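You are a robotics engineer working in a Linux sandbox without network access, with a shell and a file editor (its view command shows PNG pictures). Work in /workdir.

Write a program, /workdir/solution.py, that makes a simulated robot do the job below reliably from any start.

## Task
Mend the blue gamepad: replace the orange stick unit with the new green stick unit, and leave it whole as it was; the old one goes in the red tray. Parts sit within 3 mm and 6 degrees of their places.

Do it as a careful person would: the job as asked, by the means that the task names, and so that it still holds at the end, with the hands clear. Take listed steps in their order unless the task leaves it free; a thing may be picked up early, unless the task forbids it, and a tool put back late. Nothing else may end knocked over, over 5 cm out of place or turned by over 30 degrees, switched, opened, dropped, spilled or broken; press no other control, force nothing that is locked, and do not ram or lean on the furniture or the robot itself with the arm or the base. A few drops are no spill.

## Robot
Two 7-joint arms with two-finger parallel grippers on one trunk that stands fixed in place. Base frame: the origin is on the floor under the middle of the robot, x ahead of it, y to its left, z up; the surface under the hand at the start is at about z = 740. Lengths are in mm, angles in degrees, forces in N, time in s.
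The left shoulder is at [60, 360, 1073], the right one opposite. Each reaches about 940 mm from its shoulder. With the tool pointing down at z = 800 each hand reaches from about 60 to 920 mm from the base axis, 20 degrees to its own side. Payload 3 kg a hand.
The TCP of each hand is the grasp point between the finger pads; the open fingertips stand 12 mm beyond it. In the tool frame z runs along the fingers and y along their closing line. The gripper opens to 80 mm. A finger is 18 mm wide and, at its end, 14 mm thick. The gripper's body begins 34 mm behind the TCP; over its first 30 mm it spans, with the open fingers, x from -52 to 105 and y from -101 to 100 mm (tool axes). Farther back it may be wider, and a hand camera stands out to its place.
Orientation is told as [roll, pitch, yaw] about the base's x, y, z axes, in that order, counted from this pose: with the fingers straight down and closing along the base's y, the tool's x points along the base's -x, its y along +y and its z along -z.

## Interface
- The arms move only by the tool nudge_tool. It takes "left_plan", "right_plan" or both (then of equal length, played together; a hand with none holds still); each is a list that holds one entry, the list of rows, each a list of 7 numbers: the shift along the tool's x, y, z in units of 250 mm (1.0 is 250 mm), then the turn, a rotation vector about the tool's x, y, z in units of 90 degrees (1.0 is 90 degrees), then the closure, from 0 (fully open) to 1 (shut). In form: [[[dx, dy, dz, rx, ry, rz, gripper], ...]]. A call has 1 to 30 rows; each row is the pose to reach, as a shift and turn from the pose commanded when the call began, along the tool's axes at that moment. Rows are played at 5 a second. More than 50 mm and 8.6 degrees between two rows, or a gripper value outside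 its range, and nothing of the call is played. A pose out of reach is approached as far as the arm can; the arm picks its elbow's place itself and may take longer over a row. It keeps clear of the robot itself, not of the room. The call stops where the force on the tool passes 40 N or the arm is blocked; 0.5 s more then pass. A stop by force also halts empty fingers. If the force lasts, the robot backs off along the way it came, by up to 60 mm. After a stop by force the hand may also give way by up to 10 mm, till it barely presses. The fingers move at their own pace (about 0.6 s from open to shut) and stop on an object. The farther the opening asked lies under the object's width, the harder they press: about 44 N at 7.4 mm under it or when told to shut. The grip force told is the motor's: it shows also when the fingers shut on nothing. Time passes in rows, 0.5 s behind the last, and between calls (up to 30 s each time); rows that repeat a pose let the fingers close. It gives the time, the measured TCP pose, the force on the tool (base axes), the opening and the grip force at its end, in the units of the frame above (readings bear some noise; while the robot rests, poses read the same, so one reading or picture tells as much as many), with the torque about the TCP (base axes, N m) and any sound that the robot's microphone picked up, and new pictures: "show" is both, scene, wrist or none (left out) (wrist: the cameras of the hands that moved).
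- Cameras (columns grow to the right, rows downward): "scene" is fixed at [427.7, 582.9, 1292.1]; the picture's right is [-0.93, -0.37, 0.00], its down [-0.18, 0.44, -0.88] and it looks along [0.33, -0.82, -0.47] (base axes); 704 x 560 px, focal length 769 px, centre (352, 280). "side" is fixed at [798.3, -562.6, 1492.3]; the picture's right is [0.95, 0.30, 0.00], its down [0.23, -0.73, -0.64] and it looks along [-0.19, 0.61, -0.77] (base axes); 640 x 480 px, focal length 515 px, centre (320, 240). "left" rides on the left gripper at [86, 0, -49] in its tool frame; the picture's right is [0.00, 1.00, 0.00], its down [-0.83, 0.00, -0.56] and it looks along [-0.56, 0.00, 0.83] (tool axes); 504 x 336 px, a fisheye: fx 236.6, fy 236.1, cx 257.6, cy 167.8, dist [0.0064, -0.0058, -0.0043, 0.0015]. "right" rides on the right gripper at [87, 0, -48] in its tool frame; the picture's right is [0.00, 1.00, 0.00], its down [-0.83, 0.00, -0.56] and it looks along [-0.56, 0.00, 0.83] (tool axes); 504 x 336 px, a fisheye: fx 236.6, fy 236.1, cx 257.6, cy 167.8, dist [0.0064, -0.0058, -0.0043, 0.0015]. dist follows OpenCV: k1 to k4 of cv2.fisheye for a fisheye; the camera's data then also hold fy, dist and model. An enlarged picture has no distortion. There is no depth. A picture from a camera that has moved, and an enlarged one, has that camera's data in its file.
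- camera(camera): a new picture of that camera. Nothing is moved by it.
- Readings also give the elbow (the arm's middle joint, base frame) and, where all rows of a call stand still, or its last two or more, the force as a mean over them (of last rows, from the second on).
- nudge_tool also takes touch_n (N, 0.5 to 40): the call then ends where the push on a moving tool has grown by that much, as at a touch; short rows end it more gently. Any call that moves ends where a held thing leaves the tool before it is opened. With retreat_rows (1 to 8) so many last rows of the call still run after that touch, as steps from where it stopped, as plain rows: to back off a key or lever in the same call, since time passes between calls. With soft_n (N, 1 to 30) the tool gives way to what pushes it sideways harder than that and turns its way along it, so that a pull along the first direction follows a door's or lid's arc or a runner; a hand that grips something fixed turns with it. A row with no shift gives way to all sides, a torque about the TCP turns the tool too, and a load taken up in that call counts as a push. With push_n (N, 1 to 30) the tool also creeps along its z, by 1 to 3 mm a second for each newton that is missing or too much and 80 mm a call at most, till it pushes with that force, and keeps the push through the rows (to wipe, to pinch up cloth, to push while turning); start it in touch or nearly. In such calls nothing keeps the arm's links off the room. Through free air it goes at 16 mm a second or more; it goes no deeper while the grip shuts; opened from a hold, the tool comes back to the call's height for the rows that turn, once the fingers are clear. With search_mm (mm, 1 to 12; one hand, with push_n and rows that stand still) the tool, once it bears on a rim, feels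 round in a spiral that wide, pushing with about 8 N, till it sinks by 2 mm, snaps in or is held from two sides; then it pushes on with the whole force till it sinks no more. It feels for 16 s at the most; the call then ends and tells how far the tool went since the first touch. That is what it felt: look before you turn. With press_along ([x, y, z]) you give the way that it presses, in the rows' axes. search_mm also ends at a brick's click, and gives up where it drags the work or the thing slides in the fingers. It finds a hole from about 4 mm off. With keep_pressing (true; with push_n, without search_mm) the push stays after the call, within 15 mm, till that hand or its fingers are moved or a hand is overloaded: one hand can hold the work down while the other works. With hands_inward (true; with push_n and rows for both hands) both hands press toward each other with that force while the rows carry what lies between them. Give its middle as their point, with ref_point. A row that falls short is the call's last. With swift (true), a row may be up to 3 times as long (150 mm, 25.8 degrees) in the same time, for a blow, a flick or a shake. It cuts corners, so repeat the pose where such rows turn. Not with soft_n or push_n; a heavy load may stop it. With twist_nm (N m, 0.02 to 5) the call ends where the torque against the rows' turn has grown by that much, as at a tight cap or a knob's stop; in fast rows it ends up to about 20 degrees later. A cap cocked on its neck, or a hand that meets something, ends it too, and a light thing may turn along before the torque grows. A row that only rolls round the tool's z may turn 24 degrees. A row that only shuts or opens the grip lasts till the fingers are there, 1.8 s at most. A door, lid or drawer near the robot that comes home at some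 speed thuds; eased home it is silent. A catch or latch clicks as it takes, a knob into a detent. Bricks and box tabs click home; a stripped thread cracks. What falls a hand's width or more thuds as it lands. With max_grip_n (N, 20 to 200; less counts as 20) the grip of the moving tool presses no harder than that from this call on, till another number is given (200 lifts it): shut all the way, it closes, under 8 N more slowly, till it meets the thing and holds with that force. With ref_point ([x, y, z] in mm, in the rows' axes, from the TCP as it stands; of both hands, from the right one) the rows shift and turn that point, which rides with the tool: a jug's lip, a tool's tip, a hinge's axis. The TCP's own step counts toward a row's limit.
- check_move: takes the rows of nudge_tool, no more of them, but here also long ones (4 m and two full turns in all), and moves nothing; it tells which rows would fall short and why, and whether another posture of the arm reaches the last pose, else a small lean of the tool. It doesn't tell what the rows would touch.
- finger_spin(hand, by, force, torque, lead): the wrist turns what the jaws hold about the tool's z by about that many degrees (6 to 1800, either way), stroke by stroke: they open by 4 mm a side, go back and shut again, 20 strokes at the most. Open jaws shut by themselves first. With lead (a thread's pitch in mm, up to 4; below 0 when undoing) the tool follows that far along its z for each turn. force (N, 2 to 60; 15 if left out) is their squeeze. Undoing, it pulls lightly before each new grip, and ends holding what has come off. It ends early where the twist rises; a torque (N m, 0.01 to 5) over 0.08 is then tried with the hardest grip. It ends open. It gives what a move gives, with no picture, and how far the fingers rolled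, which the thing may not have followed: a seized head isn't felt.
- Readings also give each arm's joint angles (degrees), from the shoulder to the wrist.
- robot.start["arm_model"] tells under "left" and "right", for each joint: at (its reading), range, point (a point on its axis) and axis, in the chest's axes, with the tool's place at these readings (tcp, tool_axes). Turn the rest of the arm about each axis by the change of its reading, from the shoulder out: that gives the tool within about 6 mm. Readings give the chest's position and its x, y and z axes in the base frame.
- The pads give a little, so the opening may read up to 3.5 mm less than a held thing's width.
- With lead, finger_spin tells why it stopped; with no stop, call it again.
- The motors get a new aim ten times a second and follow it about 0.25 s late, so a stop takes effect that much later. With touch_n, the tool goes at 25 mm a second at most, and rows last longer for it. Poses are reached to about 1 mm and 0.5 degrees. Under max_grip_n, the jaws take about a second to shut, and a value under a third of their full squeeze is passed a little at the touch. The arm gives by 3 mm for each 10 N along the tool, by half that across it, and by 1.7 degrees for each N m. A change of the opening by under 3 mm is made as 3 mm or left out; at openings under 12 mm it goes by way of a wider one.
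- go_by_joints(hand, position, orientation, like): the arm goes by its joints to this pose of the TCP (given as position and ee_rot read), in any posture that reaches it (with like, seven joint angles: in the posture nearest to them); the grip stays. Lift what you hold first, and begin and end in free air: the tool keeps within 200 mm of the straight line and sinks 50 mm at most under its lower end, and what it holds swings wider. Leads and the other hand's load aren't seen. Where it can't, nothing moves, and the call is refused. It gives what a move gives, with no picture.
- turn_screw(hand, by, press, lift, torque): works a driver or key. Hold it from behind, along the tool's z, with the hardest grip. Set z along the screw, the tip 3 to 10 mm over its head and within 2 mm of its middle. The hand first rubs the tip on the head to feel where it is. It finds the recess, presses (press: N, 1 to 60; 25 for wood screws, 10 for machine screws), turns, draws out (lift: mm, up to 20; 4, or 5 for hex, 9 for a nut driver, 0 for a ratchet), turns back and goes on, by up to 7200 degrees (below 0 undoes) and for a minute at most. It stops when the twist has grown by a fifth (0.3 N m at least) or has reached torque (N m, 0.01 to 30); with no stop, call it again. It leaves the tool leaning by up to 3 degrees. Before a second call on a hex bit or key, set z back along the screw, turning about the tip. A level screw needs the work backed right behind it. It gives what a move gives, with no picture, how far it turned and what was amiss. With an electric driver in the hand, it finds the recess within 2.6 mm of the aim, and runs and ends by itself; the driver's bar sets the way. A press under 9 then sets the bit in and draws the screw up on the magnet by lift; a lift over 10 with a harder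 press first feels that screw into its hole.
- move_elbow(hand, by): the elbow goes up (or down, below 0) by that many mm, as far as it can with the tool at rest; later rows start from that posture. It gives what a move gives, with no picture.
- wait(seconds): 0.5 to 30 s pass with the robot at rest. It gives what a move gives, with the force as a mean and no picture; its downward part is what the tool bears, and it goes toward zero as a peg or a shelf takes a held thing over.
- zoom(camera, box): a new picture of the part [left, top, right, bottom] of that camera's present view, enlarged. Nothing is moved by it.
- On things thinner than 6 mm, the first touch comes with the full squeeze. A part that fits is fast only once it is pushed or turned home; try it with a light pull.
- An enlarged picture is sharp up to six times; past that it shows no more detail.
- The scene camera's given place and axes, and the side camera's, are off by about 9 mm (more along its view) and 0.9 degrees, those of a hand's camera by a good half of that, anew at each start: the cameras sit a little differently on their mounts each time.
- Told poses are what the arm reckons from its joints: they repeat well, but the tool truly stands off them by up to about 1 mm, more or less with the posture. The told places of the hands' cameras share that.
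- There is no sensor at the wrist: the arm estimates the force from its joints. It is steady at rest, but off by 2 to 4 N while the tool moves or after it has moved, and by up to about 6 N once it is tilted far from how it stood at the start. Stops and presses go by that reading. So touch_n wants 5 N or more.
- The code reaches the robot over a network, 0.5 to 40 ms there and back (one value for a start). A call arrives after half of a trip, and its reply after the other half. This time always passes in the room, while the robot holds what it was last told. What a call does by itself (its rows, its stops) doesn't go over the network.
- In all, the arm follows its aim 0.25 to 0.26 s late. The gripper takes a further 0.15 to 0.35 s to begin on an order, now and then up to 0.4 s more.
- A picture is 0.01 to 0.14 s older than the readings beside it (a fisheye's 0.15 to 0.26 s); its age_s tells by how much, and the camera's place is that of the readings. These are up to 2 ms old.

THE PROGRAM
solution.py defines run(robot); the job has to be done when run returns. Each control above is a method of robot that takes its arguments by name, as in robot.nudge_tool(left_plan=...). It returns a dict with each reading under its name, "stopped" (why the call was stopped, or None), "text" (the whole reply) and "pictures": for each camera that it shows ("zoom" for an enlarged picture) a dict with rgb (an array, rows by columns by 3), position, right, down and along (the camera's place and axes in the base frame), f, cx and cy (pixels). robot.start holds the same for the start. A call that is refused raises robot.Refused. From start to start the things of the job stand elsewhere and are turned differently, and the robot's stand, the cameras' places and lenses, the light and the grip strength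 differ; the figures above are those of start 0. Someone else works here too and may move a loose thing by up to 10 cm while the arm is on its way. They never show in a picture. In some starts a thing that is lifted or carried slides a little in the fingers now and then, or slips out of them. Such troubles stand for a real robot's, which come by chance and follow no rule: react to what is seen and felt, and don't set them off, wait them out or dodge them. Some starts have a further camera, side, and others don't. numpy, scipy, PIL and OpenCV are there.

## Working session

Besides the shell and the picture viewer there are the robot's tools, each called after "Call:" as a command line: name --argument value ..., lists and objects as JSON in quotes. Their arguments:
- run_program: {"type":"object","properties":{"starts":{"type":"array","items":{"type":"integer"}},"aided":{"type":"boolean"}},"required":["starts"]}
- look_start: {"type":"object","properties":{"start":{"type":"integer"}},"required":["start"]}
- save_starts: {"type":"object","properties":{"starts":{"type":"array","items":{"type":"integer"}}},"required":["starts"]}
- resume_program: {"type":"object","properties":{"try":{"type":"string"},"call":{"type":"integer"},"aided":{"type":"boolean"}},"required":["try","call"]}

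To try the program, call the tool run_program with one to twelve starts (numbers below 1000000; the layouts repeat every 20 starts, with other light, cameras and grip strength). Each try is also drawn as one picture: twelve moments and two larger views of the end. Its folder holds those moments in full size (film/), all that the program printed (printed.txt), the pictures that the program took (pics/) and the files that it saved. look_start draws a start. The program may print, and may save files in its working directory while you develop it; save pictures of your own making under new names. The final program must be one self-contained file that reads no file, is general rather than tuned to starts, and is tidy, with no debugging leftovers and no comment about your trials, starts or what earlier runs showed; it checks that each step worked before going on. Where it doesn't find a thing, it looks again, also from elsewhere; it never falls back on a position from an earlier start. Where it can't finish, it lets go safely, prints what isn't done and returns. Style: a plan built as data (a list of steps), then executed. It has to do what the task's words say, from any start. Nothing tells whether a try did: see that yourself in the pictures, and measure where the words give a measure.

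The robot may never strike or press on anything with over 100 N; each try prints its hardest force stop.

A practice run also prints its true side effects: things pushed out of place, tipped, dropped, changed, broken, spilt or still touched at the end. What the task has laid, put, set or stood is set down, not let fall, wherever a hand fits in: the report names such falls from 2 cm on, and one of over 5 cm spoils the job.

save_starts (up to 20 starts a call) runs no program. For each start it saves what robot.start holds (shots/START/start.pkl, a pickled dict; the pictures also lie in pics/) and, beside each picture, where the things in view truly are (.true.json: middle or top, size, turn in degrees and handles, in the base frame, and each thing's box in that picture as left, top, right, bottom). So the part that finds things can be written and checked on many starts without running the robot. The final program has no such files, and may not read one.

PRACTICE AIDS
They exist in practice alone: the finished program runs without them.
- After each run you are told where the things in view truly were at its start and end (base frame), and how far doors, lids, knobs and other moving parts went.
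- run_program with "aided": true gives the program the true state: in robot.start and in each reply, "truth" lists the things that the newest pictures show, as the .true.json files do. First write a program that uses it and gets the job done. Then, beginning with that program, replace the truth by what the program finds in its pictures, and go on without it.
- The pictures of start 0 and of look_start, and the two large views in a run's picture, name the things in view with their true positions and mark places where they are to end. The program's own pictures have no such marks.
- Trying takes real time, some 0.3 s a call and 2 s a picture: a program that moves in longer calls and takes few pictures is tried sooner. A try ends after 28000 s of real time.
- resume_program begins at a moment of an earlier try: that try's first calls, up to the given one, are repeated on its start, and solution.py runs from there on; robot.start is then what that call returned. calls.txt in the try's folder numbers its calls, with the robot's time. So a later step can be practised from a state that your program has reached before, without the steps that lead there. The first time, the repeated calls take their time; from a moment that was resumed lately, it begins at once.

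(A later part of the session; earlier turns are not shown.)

Call:
run_program --starts '[60,61,62,63,64,65,66,67,68,69,70,71]' --aided false

```text
start 60: the program ran to its end; ended at 399 s after 380 calls; force stops 0; side effects: none; picture: runs/041_start60/film.png
truly, at the start (base frame, mm): green stick unit middle [787.0, 112.0, 763.0], turned 38.0 degrees; black thumb grip middle [676.0, -32.0, 787.0], turned -90.0 degrees; black thumb grip middle [676.0, -67.0, 787.0], turned -90.0 degrees; stick cover middle [679.0, -50.0, 771.0], turned -90.0 degrees; mend tray top [760.0, -245.0, 750.0], turned -90.0 degrees; blue gamepad middle [672.0, -50.0, 760.0], turned -90.0 degrees; red tray middle [760.0, -245.0, 757.0], turned -90.0 degrees; brown work board middle [700.0, -50.0, 762.0], turned -90.0 degrees
truly, at the end (base frame, mm): green stick unit middle [675.0, -33.0, 772.0], turned 90.0 degrees; black thumb grip middle [675.0, -33.0, 787.0], turned -90.0 degrees; black thumb grip middle [675.0, -68.0, 787.0], turned -92.0 degrees; stick cover middle [679.0, -50.0, 771.0], turned -90.0 degrees; orange stick unit middle [758.0, -243.0, 765.0], turned -90.0 degrees; mend tray top [760.0, -245.0, 750.0], turned -90.0 degrees; yellow cloth middle [649.0, 501.0, 763.0], its own corners [[648.0, 508.0, 741.0], [619.0, 407.0, 741.0], [632.0, 477.0, 800.0], [670.0, 619.0, 741.0]], 22% lying open; blue patch lead middle [653.0, -578.0, 742.0]; yellow patch lead middle [678.0, -578.0, 742.0]; white patch lead middle [704.0, -578.0, 742.0]; red patch lead middle [731.0, -578.0, 742.0]; blue jack plug middle [788.0, -476.0, 746.0], turned -90.0 degrees; green patch lead middle [758.0, -578.0, 742.0]; red tray middle [760.0, -245.0, 757.0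], turned -90.0 degrees; yellow jack plug middle [816.0, -494.0, 746.0], turned -90.0 degrees
The gamepad is mended.

start 61: the program ran to its end; ended at 480 s after 499 calls; force stops 0; side effects: none; picture: runs/041_start61/film.png
truly, at the start (base frame, mm): green stick unit middle [772.0, 44.0, 761.0], turned -172.0 degrees; black thumb grip middle [626.0, -132.0, 787.0], turned -90.0 degrees; black thumb grip middle [626.0, -167.0, 787.0], turned -90.0 degrees; stick cover middle [629.0, -150.0, 771.0], turned -90.0 degrees; mend tray top [710.0, -345.0, 750.0], turned -90.0 degrees; red tray middle [710.0, -345.0, 757.0], turned -90.0 degrees; yellow cloth middle [599.0, 402.0, 763.0], its own corners [[597.0, 408.0, 741.0], [569.0, 307.0, 741.0], [582.0, 377.0, 800.0], [620.0, 520.0, 741.0]], 22% lying open; blue gamepad middle [622.0, -150.0, 760.0], turned -90.0 degrees; brown work board middle [650.0, -150.0, 762.0], turned -90.0 degrees; blue jack plug middle [738.0, -576.0, 746.0], turned -90.0 degrees; blue patch lead middle [604.0, -678.0, 742.0]; yellow patch lead middle [629.0, -678.0, 742.0]
truly, at the end (base frame, mm): green stick unit middle [625.0, -133.0, 772.0], turned -90.0 degrees; black thumb grip middle [625.0, -133.0, 787.0], turned -70.0 degrees; black thumb grip middle [625.0, -168.0, 787.0], turned -87.0 degrees; stick cover middle [628.0, -150.0, 771.0], turned -90.0 degrees; orange stick unit middle [708.0, -340.0, 765.0], turned -90.0 degrees; mend tray top [710.0, -345.0, 750.0], turned -90.0 degrees; yellow cloth middle [599.0, 402.0, 763.0], its own corners [[597.0, 408.0, 741.0], [569.0, 307.0, 741.0], [582.0, 377.0, 800.0], [620.0, 520.0, 741.0]], 22% lying open; red tray middle [710.0, -345.0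, 757.0], turned -90.0 degrees; blue patch lead middle [604.0, -678.0, 742.0]; yellow patch lead middle [629.0, -678.0, 742.0]; blue jack plug middle [738.0, -576.0, 746.0], turned -90.0 degrees; blue gamepad middle [621.0, -150.0, 760.0], turned -90.0 degrees; white patch lead middle [654.0, -678.0, 742.0]; red patch lead middle [681.0, -678.0, 742.0]; yellow jack plug middle [766.0, -594.0, 746.0], turned -90.0 degrees; brown work board middle [650.0, -150.0, 762.0], turned -90.0 degrees
The gamepad is mended.

start 62: the program ran to its end; ended at 434 s after 368 calls; force stops 0; side effects: none; picture: runs/041_start62/film.png
truly, at the start (base frame, mm): green stick unit middle [759.0, 45.0, 761.0], turned -22.0 degrees; black thumb grip middle [676.0, 118.0, 787.0], turned -90.0 degrees; black thumb grip middle [676.0, 83.0, 787.0], turned -90.0 degrees; stick cover middle [679.0, 100.0, 771.0], turned -90.0 degrees; mend tray top [760.0, -95.0, 750.0], turned -90.0 degrees; blue gamepad middle [671.0, 100.0, 760.0], turned -90.0 degrees; brown work board middle [700.0, 100.0, 762.0], turned -90.0 degrees; red tray middle [760.0, -95.0, 757.0], turned -90.0 degrees; blue jack plug middle [788.0, -326.0, 746.0], turned -90.0 degrees; blue patch lead middle [653.0, -428.0, 742.0]; yellow patch lead middle [679.0, -428.0, 742.0]; white patch lead middle [704.0, -428.0, 742.0]; yellow jack plug middle [816.0, -344.0, 746.0], turned -90.0 degrees; red patch lead middle [731.0, -428.0, 742.0]
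truly, at the end (base frame, mm): green stick unit middle [675.0, 117.0, 772.0], turned -90.0 degrees; black thumb grip middle [675.0, 117.0, 787.0], turned -83.0 degrees; black thumb grip middle [675.0, 82.0, 787.0], turned -90.0 degrees; stick cover middle [678.0, 100.0, 771.0], turned -90.0 degrees; orange stick unit middle [758.0, -93.0, 765.0], turned -90.0 degrees; mend tray top [760.0, -95.0, 750.0], turned -90.0 degrees; blue patch lead middle [653.0, -428.0, 742.0]; yellow patch lead middle [679.0, -428.0, 742.0]; white patch lead middle [704.0, -428.0, 742.0]; red patch lead middle [731.0, -428.0, 742.0]; yellow cloth middle [649.0, 652.0, 763.0], its own corners [[647.0, 658.0, 741.0], [619.0, 557.0, 741.0], [631.0, 627.0, 800.0], [670.0, 770.0, 741.0]], 22% lying open; green patch lead middle [758.0, -428.0, 742.0]; blue jack plug middle [788.0, -530.0, 746.0], turned -90.0 degrees; blue jack plug middle [788.0, -326.0, 746.0], turned -90.0 degrees; yellow jack plug middle [816.0, -512.0, 746.0], turned -90.0 degrees; yellow jack plug middle [816.0, -344.0, 746.0], turned -90.0 degrees
The gamepad is mended.

start 63: the program ran to its end; ended at 399 s after 377 calls; force stops 0; side effects: none; picture: runs/041_start63/film.png
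truly, at the start (base frame, mm): green stick unit middle [804.0, 178.0, 763.0], turned 61.0 degrees; black thumb grip middle [676.0, 18.0, 787.0], turned -90.0 degrees; black thumb grip middle [676.0, -17.0, 787.0], turned -90.0 degrees; stick cover middle [679.0, 0.0, 771.0], turned -90.0 degrees; mend tray top [760.0, -195.0, 750.0], turned -90.0 degrees; red tray middle [760.0, -195.0, 757.0], turned -90.0 degrees; yellow cloth middle [649.0, 552.0, 763.0], its own corners [[647.0, 558.0, 741.0], [619.0, 457.0, 741.0], [631.0, 527.0, 800.0], [670.0, 670.0, 741.0]], 22% lying open; blue gamepad middle [672.0, 0.0, 760.0], turned -90.0 degrees; brown work board middle [700.0, 0.0, 762.0], turned -90.0 degrees; blue jack plug middle [788.0, -426.0, 746.0], turned -90.0 degrees
truly, at the end (base frame, mm): green stick unit middle [676.0, 17.0, 772.0], turned 90.0 degrees; black thumb grip middle [676.0, 17.0, 787.0], turned -87.0 degrees; black thumb grip middle [676.0, -18.0, 787.0], turned -88.0 degrees; stick cover middle [679.0, 0.0, 771.0], turned -90.0 degrees; orange stick unit middle [757.0, -193.0, 765.0], turned -90.0 degrees; mend tray top [760.0, -195.0, 750.0], turned -90.0 degrees; yellow cloth middle [649.0, 552.0, 763.0], its own corners [[647.0, 558.0, 741.0], [619.0, 457.0, 741.0], [631.0, 527.0, 800.0], [670.0, 670.0, 741.0]], 22% lying open; blue patch lead middle [654.0, -528.0, 742.0]; yellow patch lead middle [679.0, -528.0, 742.0]; white patch lead middle [704.0, -528.0, 742.0]; red patch lead middle [731.0, -528.0, 742.0]; green patch lead middle [758.0, -528.0, 742.0]; blue jack plug middle [788.0, -426.0, 746.0], turned -90.0 degrees; yellow jack plug middle [816.0, -444.0, 746.0], turned -90.0 degrees; red tray middle [760.0, -195.0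, 757.0], turned -90.0 degrees; white jack plug middle [844.0, -462.0, 746.0], turned -90.0 degrees
The gamepad is mended.

start 64: the program ran to its end; ended at 401 s after 393 calls; force stops 0; side effects: none; picture: runs/041_start64/film.png
truly, at the start (base frame, mm): green stick unit middle [817.0, 111.0, 761.0], turned 168.0 degrees; black thumb grip middle [676.0, -82.0, 787.0], turned -90.0 degrees; black thumb grip middle [676.0, -117.0, 787.0], turned -90.0 degrees; stick cover middle [679.0, -100.0, 771.0], turned -90.0 degrees; mend tray top [760.0, -295.0, 750.0], turned -90.0 degrees; red tray middle [760.0, -295.0, 757.0], turned -90.0 degrees; blue gamepad middle [672.0, -100.0, 760.0], turned -90.0 degrees; brown work board middle [700.0, -100.0, 762.0], turned -90.0 degrees; blue jack plug middle [788.0, -526.0, 746.0], turned -90.0 degrees; blue patch lead middle [654.0, -628.0, 742.0]; yellow patch lead middle [679.0, -628.0, 742.0]; yellow jack plug middle [816.0, -544.0, 746.0], turned -90.0 degrees; white patch lead middle [704.0, -628.0, 742.0]; red patch lead middle [731.0, -628.0, 742.0]; green patch lead middle [758.0, -628.0, 742.0]; white jack plug middle [845.0, -562.0, 746.0], turned -90.0 degrees
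truly, at the end (base frame, mm): green stick unit middle [675.0, -83.0, 772.0], turned 90.0 degrees; black thumb grip middle [675.0, -84.0, 787.0], turned -91.0 degrees; black thumb grip middle [676.0, -119.0, 787.0], turned -91.0 degrees; stick cover middle [678.0, -101.0, 771.0], turned -90.0 degrees; orange stick unit middle [757.0, -292.0, 765.0], turned -90.0 degrees; mend tray top [760.0, -295.0, 750.0], turned -90.0 degrees; yellow cloth middle [649.0, 452.0, 763.0], its own corners [[647.0, 458.0, 741.0], [619.0, 357.0, 741.0], [632.0, 427.0, 800.0], [670.0, 570.0, 741.0]], 22% lying open; blue patch lead middle [654.0, -628.0, 742.0]; yellow patch lead middle [679.0, -628.0, 742.0]; white patch lead middle [704.0, -628.0, 742.0]; red tray middle [760.0, -295.0, 757.0], turned -90.0 degrees; red patch lead middle [731.0, -628.0, 742.0]; blue jack plug middle [788.0, -526.0, 746.0], turned -90.0 degrees; green patch lead middle [758.0, -628.0, 742.0]; yellow jack plug middle [816.0, -544.0, 746.0], turned -90.0 degrees
The gamepad is mended.

start 65: the program ran to its end; ended at 382 s after 330 calls; force stops 0; side effects: none; picture: runs/041_start65/film.png
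truly, at the start (base frame, mm): green stick unit middle [660.0, 113.0, 761.0], turned -145.0 degrees; black thumb grip middle [626.0, 18.0, 787.0], turned -90.0 degrees; black thumb grip middle [626.0, -17.0, 787.0], turned -90.0 degrees; stick cover middle [629.0, 0.0, 771.0], turned -90.0 degrees; mend tray top [710.0, -195.0, 750.0], turned -90.0 degrees; red tray middle [710.0, -195.0, 757.0], turned -90.0 degrees; blue gamepad middle [622.0, 0.0, 760.0], turned -90.0 degrees; yellow cloth middle [599.0, 552.0, 763.0], its own corners [[597.0, 558.0, 741.0], [569.0, 457.0, 741.0], [581.0, 527.0, 800.0], [620.0, 670.0, 741.0]], 22% lying open; brown work board middle [650.0, 0.0, 762.0], turned -90.0 degrees; blue jack plug middle [738.0, -426.0, 746.0], turned -90.0 degrees; blue gamepad leaflet middle [909.0, -73.0, 873.0], turned -89.0 degrees; yellow jack plug middle [766.0, -444.0, 746.0], turned -90.0 degrees; blue patch lead middle [604.0, -528.0, 742.0]
truly, at the end (base frame, mm): green stick unit middle [626.0, 17.0, 772.0], turned -90.0 degrees; black thumb grip middle [625.0, 17.0, 787.0], turned -90.0 degrees; black thumb grip middle [626.0, -17.0, 787.0], turned -90.0 degrees; stick cover middle [629.0, 0.0, 771.0], turned -90.0 degrees; orange stick unit middle [708.0, -192.0, 765.0], turned -90.0 degrees; mend tray top [710.0, -195.0, 750.0], turned -90.0 degrees; yellow cloth middle [599.0, 552.0, 763.0], its own corners [[597.0, 558.0, 741.0], [569.0, 457.0, 741.0], [581.0, 527.0, 800.0], [620.0, 670.0, 741.0]], 22% lying open; blue patch lead middle [604.0, -528.0, 742.0]; yellow patch lead middle [629.0, -528.0, 742.0]; white patch lead middle [654.0, -528.0, 742.0]; red patch lead middle [681.0, -528.0, 742.0]; green patch lead middle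 [708.0, -528.0, 742.0]; blue jack plug middle [738.0, -426.0, 746.0], turned -90.0 degrees; yellow jack plug middle [766.0, -444.0, 746.0], turned -90.0 degrees; white jack plug middle [794.0, -462.0, 746.0], turned -90.0 degrees; red tray middle [710.0, -195.0, 757.0], turned -90.0 degrees
The gamepad is mended.

start 66: the program ran to its end; ended at 394 s after 354 calls; force stops 0; side effects: none; picture: runs/041_start66/film.png
truly, at the start (base frame, mm): green stick unit middle [777.0, 193.0, 761.0], turned 45.0 degrees; black thumb grip middle [626.0, 68.0, 787.0], turned -90.0 degrees; black thumb grip middle [626.0, 33.0, 787.0], turned -90.0 degrees; stick cover middle [629.0, 50.0, 771.0], turned -90.0 degrees; mend tray top [710.0, -145.0, 750.0], turned -90.0 degrees; red tray middle [710.0, -145.0, 757.0], turned -90.0 degrees; blue gamepad middle [622.0, 50.0, 760.0], turned -90.0 degrees; brown work board middle [650.0, 50.0, 762.0], turned -90.0 degrees; blue jack plug middle [738.0, -376.0, 746.0], turned -90.0 degrees; yellow cloth middle [599.0, 601.0, 763.0], its own corners [[598.0, 608.0, 741.0], [569.0, 507.0, 741.0], [582.0, 577.0, 800.0], [620.0, 719.0, 741.0]], 22% lying open; yellow jack plug middle [766.0, -394.0, 746.0], turned -90.0 degrees; blue gamepad leaflet middle [910.0, 42.0, 873.0], turned -89.0 degrees; white jack plug middle [794.0, -412.0, 746.0], turned -90.0 degrees; blue patch lead middle [603.0, -478.0, 742.0]; yellow patch lead middle [628.0, -478.0, 742.0]; white patch lead middle [654.0, -478.0, 742.0]
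truly, at the end (base frame, mm): green stick unit middle [625.0, 66.0, 772.0], turned 90.0 degrees; black thumb grip middle [625.0, 66.0, 787.0], turned -87.0 degrees; black thumb grip middle [625.0, 31.0, 787.0], turned -89.0 degrees; stick cover middle [628.0, 48.0, 771.0], turned -90.0 degrees; orange stick unit middle [707.0, -144.0, 765.0], turned -90.0 degrees; mend tray top [710.0, -145.0, 750.0], turned -90.0 degrees; blue patch lead middle [603.0, -478.0, 742.0]; yellow patch lead middle [628.0, -478.0, 742.0]; white patch lead middle [654.0, -478.0, 742.0]; yellow cloth middle [599.0, 601.0, 763.0], its own corners [[598.0, 608.0, 741.0], [569.0, 507.0, 741.0], [582.0, 577.0, 800.0], [620.0, 719.0, 741.0]], 22% lying open; red patch lead middle [681.0, -478.0, 742.0]; green patch lead middle [708.0, -478.0, 742.0]; blue jack plug middle [738.0, -376.0, 746.0], turned -90.0 degrees; yellow jack plug middle [766.0, -394.0, 746.0], turned -90.0 degrees; blue jack plug middle [738.0, -580.0, 746.0], turned -90.0 degrees; white jack plug middle [794.0, -412.0, 746.0], turned -90.0 degrees
The gamepad is mended.

start 67: the program ran to its end; ended at 404 s after 376 calls; force stops 0; side effects: none; picture: runs/041_start67/film.png
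truly, at the start (base frame, mm): green stick unit middle [755.0, 105.0, 763.0], turned 45.0 degrees; black thumb grip middle [626.0, -82.0, 787.0], turned -90.0 degrees; black thumb grip middle [626.0, -117.0, 787.0], turned -90.0 degrees; stick cover middle [629.0, -100.0, 771.0], turned -90.0 degrees; mend tray top [710.0, -295.0, 750.0], turned -90.0 degrees; red tray middle [710.0, -295.0, 757.0], turned -90.0 degrees; blue gamepad middle [622.0, -100.0, 760.0], turned -90.0 degrees; brown work board middle [650.0, -100.0, 762.0], turned -90.0 degrees; yellow cloth middle [599.0, 451.0, 763.0], its own corners [[598.0, 458.0, 741.0], [569.0, 357.0, 741.0], [582.0, 427.0, 800.0], [620.0, 569.0, 741.0]], 22% lying open; blue gamepad leaflet middle [913.0, -172.0, 873.0], turned -87.0 degrees
truly, at the end (base frame, mm): green stick unit middle [626.0, -83.0, 772.0], turned 90.0 degrees; black thumb grip middle [626.0, -83.0, 787.0], turned -90.0 degrees; black thumb grip middle [627.0, -118.0, 787.0], turned -92.0 degrees; stick cover middle [629.0, -101.0, 771.0], turned -90.0 degrees; orange stick unit middle [708.0, -291.0, 765.0], turned -90.0 degrees; mend tray top [710.0, -295.0, 750.0], turned -90.0 degrees; yellow cloth middle [599.0, 451.0, 763.0], its own corners [[598.0, 458.0, 741.0], [569.0, 357.0, 741.0], [582.0, 427.0, 800.0], [620.0, 569.0, 741.0]], 22% lying open; blue patch lead middle [603.0, -628.0, 742.0]; yellow patch lead middle [628.0, -628.0, 742.0]; red tray middle [710.0, -295.0, 757.0], turned -90.0 degrees; white patch lead middle [654.0, -628.0, 742.0]; blue jack plug middle [738.0, -526.0, 746.0], turned -90.0 degrees; red patch lead middle [681.0, -628.0, 742.0]; green patch lead middle [708.0, -628.0, 742.0]; yellow jack plug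 middle [766.0, -544.0, 746.0], turned -90.0 degrees; white jack plug middle [794.0, -562.0, 746.0], turned -90.0 degrees
The gamepad is mended.

start 68: the program ran to its end; ended at 377 s after 328 calls; force stops 0; side effects: none; picture: runs/041_start68/film.png
truly, at the start (base frame, mm): green stick unit middle [698.0, 62.0, 761.0], turned 86.0 degrees; black thumb grip middle [626.0, 68.0, 787.0], turned -90.0 degrees; black thumb grip middle [626.0, 33.0, 787.0], turned -90.0 degrees; stick cover middle [629.0, 50.0, 771.0], turned -90.0 degrees; mend tray top [710.0, -145.0, 750.0], turned -90.0 degrees; blue gamepad middle [622.0, 50.0, 760.0], turned -90.0 degrees; red tray middle [710.0, -145.0, 757.0], turned -90.0 degrees; brown work board middle [650.0, 50.0, 762.0], turned -90.0 degrees; blue jack plug middle [738.0, -376.0, 746.0], turned -90.0 degrees; blue patch lead middle [604.0, -478.0, 742.0]; yellow patch lead middle [629.0, -478.0, 742.0]
truly, at the end (base frame, mm): green stick unit middle [626.0, 67.0, 772.0], turned 90.0 degrees; black thumb grip middle [626.0, 68.0, 787.0], turned -87.0 degrees; black thumb grip middle [626.0, 32.0, 787.0], turned -90.0 degrees; stick cover middle [629.0, 50.0, 771.0], turned -90.0 degrees; orange stick unit middle [708.0, -144.0, 765.0], turned -90.0 degrees; mend tray top [710.0, -145.0, 750.0], turned -90.0 degrees; blue patch lead middle [604.0, -478.0, 742.0]; yellow patch lead middle [629.0, -478.0, 742.0]; white patch lead middle [654.0, -478.0, 742.0]; yellow cloth middle [599.0, 602.0, 763.0], its own corners [[597.0, 608.0, 741.0], [569.0, 507.0, 741.0], [581.0, 577.0, 800.0], [620.0, 720.0, 741.0]], 22% lying open; red patch lead middle [681.0, -478.0, 742.0]; green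 patch lead middle [708.0, -478.0, 742.0]; blue jack plug middle [738.0, -376.0, 746.0], turned -90.0 degrees; yellow jack plug middle [766.0, -394.0, 746.0], turned -90.0 degrees; blue jack plug middle [738.0, -580.0, 746.0], turned -90.0 degrees; white jack plug middle [794.0, -412.0, 746.0], turned -90.0 degrees
The gamepad is mended.

start 69: the program ran to its end; ended at 390 s after 376 calls; force stops 0; side effects: none; picture: runs/041_start69/film.png
truly, at the start (base frame, mm): green stick unit middle [739.0, 257.0, 761.0], turned -125.0 degrees; black thumb grip middle [726.0, 68.0, 787.0], turned -90.0 degrees; black thumb grip middle [726.0, 33.0, 787.0], turned -90.0 degrees; stick cover middle [729.0, 50.0, 771.0], turned -90.0 degrees; mend tray top [810.0, -145.0, 750.0], turned -90.0 degrees; blue gamepad middle [722.0, 50.0, 760.0], turned -90.0 degrees; red tray middle [810.0, -145.0, 757.0], turned -90.0 degrees; blue patch lead middle [703.0, -478.0, 742.0]; brown work board middle [750.0, 50.0, 762.0], turned -90.0 degrees; yellow patch lead middle [728.0, -478.0, 742.0]
truly, at the end (base frame, mm): green stick unit middle [726.0, 67.0, 772.0], turned -90.0 degrees; black thumb grip middle [726.0, 67.0, 787.0], turned -89.0 degrees; black thumb grip middle [725.0, 32.0, 787.0], turned -90.0 degrees; stick cover middle [729.0, 50.0, 771.0], turned -90.0 degrees; orange stick unit middle [804.0, -145.0, 765.0], turned -89.0 degrees; mend tray top [810.0, -145.0, 750.0], turned -90.0 degrees; blue patch lead middle [703.0, -478.0, 742.0]; yellow patch lead middle [728.0, -478.0, 742.0]; yellow cloth middle [699.0, 601.0, 763.0], its own corners [[698.0, 608.0, 741.0], [669.0, 507.0, 741.0], [682.0, 577.0, 800.0], [720.0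, 719.0, 741.0]], 22% lying open; white patch lead middle [754.0, -478.0, 742.0]; red patch lead middle [781.0, -478.0, 742.0]; green patch lead middle [808.0, -478.0, 742.0]; blue jack plug middle [838.0, -376.0, 746.0], turned -90.0 degrees
The gamepad is mended.

start 70: the program ran to its end; ended at 404 s after 343 calls; force stops 0; side effects: none; picture: runs/041_start70/film.png
truly, at the start (base frame, mm): green stick unit middle [839.0, 188.0, 759.0], turned -17.0 degrees; black thumb grip middle [676.0, 18.0, 787.0], turned -90.0 degrees; black thumb grip middle [676.0, -17.0, 787.0], turned -90.0 degrees; stick cover middle [679.0, 0.0, 771.0], turned -90.0 degrees; mend tray top [760.0, -195.0, 750.0], turned -90.0 degrees; red tray middle [760.0, -195.0, 757.0], turned -90.0 degrees; blue gamepad middle [672.0, 0.0, 760.0], turned -90.0 degrees; brown work board middle [700.0, 0.0, 762.0], turned -90.0 degrees; blue jack plug middle [788.0, -426.0, 746.0], turned -90.0 degrees; yellow cloth middle [649.0, 552.0, 763.0], its own corners [[647.0, 558.0, 741.0], [619.0, 457.0, 741.0], [631.0, 527.0, 800.0], [670.0, 670.0, 741.0]], 22% lying open; blue patch lead middle [654.0, -528.0, 742.0]; yellow jack plug middle [816.0, -444.0, 746.0], turned -90.0 degrees; yellow patch lead middle [679.0, -528.0, 742.0]; white patch lead middle [704.0, -528.0, 742.0]; red patch lead middle [731.0, -528.0, 742.0]; green patch lead middle [758.0, -528.0, 742.0]
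truly, at the end (base frame, mm): green stick unit middle [676.0, 17.0, 772.0], turned -90.0 degrees; black thumb grip middle [676.0, 17.0, 787.0], turned -90.0 degrees; black thumb grip middle [675.0, -18.0, 787.0], turned -90.0 degrees; stick cover middle [678.0, 0.0, 771.0], turned -90.0 degrees; orange stick unit middle [757.0, -193.0, 765.0], turned -90.0 degrees; mend tray top [760.0, -195.0, 750.0], turned -90.0 degrees; yellow cloth middle [649.0, 552.0, 763.0], its own corners [[647.0, 558.0, 741.0], [619.0, 457.0, 741.0], [631.0, 527.0, 800.0], [670.0, 670.0, 741.0]], 22% lying open; blue patch lead middle [654.0, -528.0, 742.0]; yellow patch lead middle [679.0, -528.0, 742.0]; white patch lead middle [704.0, -528.0, 742.0]; red patch lead middle [731.0, -528.0, 742.0]; green patch lead middle [758.0, -528.0, 742.0]; blue jack plug middle [788.0, -426.0, 746.0], turned -90.0 degrees; yellow jack plug middle [816.0, -444.0, 746.0], turned -90.0 degrees; red tray middle [760.0, -195.0, 757.0], turned -90.0 degrees; white jack plug middle [844.0, -462.0, 746.0], turned -90.0 degrees
The gamepad is mended.

start 71: the program ran to its end; ended at 563 s after 439 calls; force stops 0; side effects: mend cover is still touched; picture: runs/041_start71/film.png
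truly, at the start (base frame, mm): green stick unit middle [727.0, 182.0, 761.0], turned -130.0 degrees; black thumb grip middle [676.0, 68.0, 787.0], turned -90.0 degrees; black thumb grip middle [676.0, 33.0, 787.0], turned -90.0 degrees; stick cover middle [679.0, 50.0, 771.0], turned -90.0 degrees; mend tray top [760.0, -145.0, 750.0], turned -90.0 degrees; red tray middle [760.0, -145.0, 757.0], turned -90.0 degrees; blue gamepad middle [672.0, 50.0, 760.0], turned -90.0 degrees; blue jack plug middle [788.0, -376.0, 746.0], turned -90.0 degrees; brown work board middle [700.0, 50.0, 762.0], turned -90.0 degrees; yellow jack plug middle [816.0, -394.0, 746.0], turned -90.0 degrees; blue gamepad leaflet middle [945.0, 32.0, 873.0], turned -90.0 degrees; white jack plug middle [844.0, -412.0, 746.0], turned -90.0 degrees; blue patch lead middle [653.0, -478.0, 742.0]; yellow patch lead middle [678.0, -478.0, 742.0]; white patch lead middle [704.0, -478.0, 742.0]; red patch lead middle [731.0, -478.0, 742.0]
truly, at the end (base frame, mm): green stick unit middle [673.0, 69.0, 772.0], turned -81.0 degrees; green stick unit middle [678.0, 35.0, 772.0], turned -81.0 degrees; black thumb grip middle [675.0, -75.0, 754.0], turned -89.0 degrees; black thumb grip middle [601.0, -161.0, 754.0], turned -89.0 degrees; stick cover middle [643.0, 52.0, 981.0], turned 179.0 degrees; orange stick unit middle [750.0, -153.0, 765.0], turned -90.0 degrees; mend tray top [760.0, -145.0, 750.0], turned -90.0 degrees; blue gamepad middle [671.0, 52.0, 760.0], turned -81.0 degrees; brown work board middle [700.0, 50.0, 762.0], turned -90.0 degrees; red tray middle [760.0, -145.0, 757.0], turned -90.0 degrees; yellow cloth middle [649.0, 601.0, 763.0], its own corners [[648.0, 608.0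, 741.0], [619.0, 507.0, 741.0], [632.0, 577.0, 800.0], [670.0, 719.0, 741.0]], 22% lying open; blue gamepad leaflet middle [945.0, 32.0, 873.0], turned -90.0 degrees
RuntimeError: dev time guard
```

```bash
cd /workdir; grep -c . runs/041_start71/log.txt; grep -n -E "!!!!!" runs/041_start*/log.txt | cut -c1-160; awk '/===== cover home/{f=1} f' runs/041_start71/log.txt | cut -c1-230 | head -90
```

```text
389
runs/041_start61/log.txt:239:!!!!! the fingers did not shut on the left thumb grip
runs/041_start61/log.txt:261:!!!!! the fingers did not shut on the left thumb grip
runs/041_start62/log.txt:88:!!!!! the right hand did not get where it was sent
runs/041_start62/log.txt:242:!!!!! the left thumb grip is no longer where it was
runs/041_start71/log.txt:200:!!!!! the new unit is not seen in its place
runs/041_start71/log.txt:246:!!!!! the new unit is not seen in its place
runs/041_start71/log.txt:331:!!!!! the sound unit did not go down into its place
runs/041_start71/log.txt:367:!!!!! the gamepad is not where it was
===== cover home
#418 t540 r 14 [612.4 -90.  789.4] y87p0 err [-1.  -0.8  0.9] 0.5 F [ 0 -1  1] E [ 307 -291 1275] o 17.9 g 0.1  
#419 t542 r 1 [612.  -90.3 789.7] y87p0 err [-0.6 -0.4  0.5] 0.4 F [ 0 -1  2] E [ 307 -291 1275] o 57.9 g 0.0  
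  view 76 right see_part:cover<line_up
     fit 1.00/380 [612.7 -90.5 770. ] y-3.4 t0.0   0.1s
#423 t544 r 1 [612.7 -90.5 783.4] y87p0 err [-0.  -0.4  0.2] 0.5 F [0 0 2] E [ 310 -290 1271] o 57.9 g 0.1  
#424 t545 r 3 [612.7 -90.5 770. ] y87p0 err [-0.  -0.2  0.1] 0.2 F [ 0 -1  1] E [ 315 -287 1263] o 57.9 g 0.0 touch_n=8 
#425 t547 r 1 [612.7 -90.6 770. ] y87p0 err [-0.1 -0.1  0.2] 0.2 F [ 0 -1  1] E [ 315 -287 1263] o 43.6 g 35.0 max_grip_n=45 
#426 t549 r 4 [612.7 -90.5 782. ] y87p0 err [ 0.1 -0.2 -0.1] 0.2 F [0 0 0] E [ 311 -290 1270] o 43.6 g 34.8  
  view 77 right see_load:cover<take
     fit 0.98/336 [613.9 -88.8 781.6] y-8.3 t0.2 held [-2.  -1.   0.3][-0. -0. 95.]  0.1s
     fit 0.31/340 [612.5 -90.5 780.4] y-3.8 t0.2 held [-0.2  0.3  1.5][-0.  0. 90.]  0.1s
#431 t554 r 13 [675.3 112.6 850.9] y98p0 err [-0.4  0.5 -0.4] 0.1 F [ 0 -1  0] E [ 327 -196 1166] o 43.6 g 35.1  
  view 78 right see_gamepad<put
     fit 0.18/585 [684.8  50.7 745.4] y3.7 t0.0
!!!!! the gamepad is not where it was
PRINT Hitch: the gamepad is not where it was
#437 t562 r 16 [644.5  52.3 995.7] y0p0 err [ 0.2 -0.1 -0.1] 0.3 F [-1  1  1] E [ 264 -225 1289] o 43.6 g 35.5  
  view 79 right lookouts<<genexpr>
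Traceback (most recent call last):
  File "solution.py", line 1522, in run
    try: _run(_SPY[0])
         ~~~~^^^^^^^^^
  File "solution.py", line 1435, in run
    if not accomplish(job, *step):
           ~~~~~~~~~~^^^^^^^^^^^^
  File "solution.py", line 1422, in accomplish
    job.survey()
    ~~~~~~~~~~^^
  File "solution.py", line 886, in survey
    view = next((view for _, view in self.lookouts(about) if self.find_things(view)), None)
  File "solution.py", line 886, in <genexpr>
    view = next((view for _, view in self.lookouts(about) if self.find_things(view)), None)
                                     ~~~~~~~~~~~~~^^^^^^^
  File "solution.py", line 1527, in _l
    if _time.time()-_T0>2400: raise RuntimeError('dev time guard')
                              ^^^^^^^^^^^^^^^^^^^^^^^^^^^^^^^^^^^^
RuntimeError: dev time guard
```

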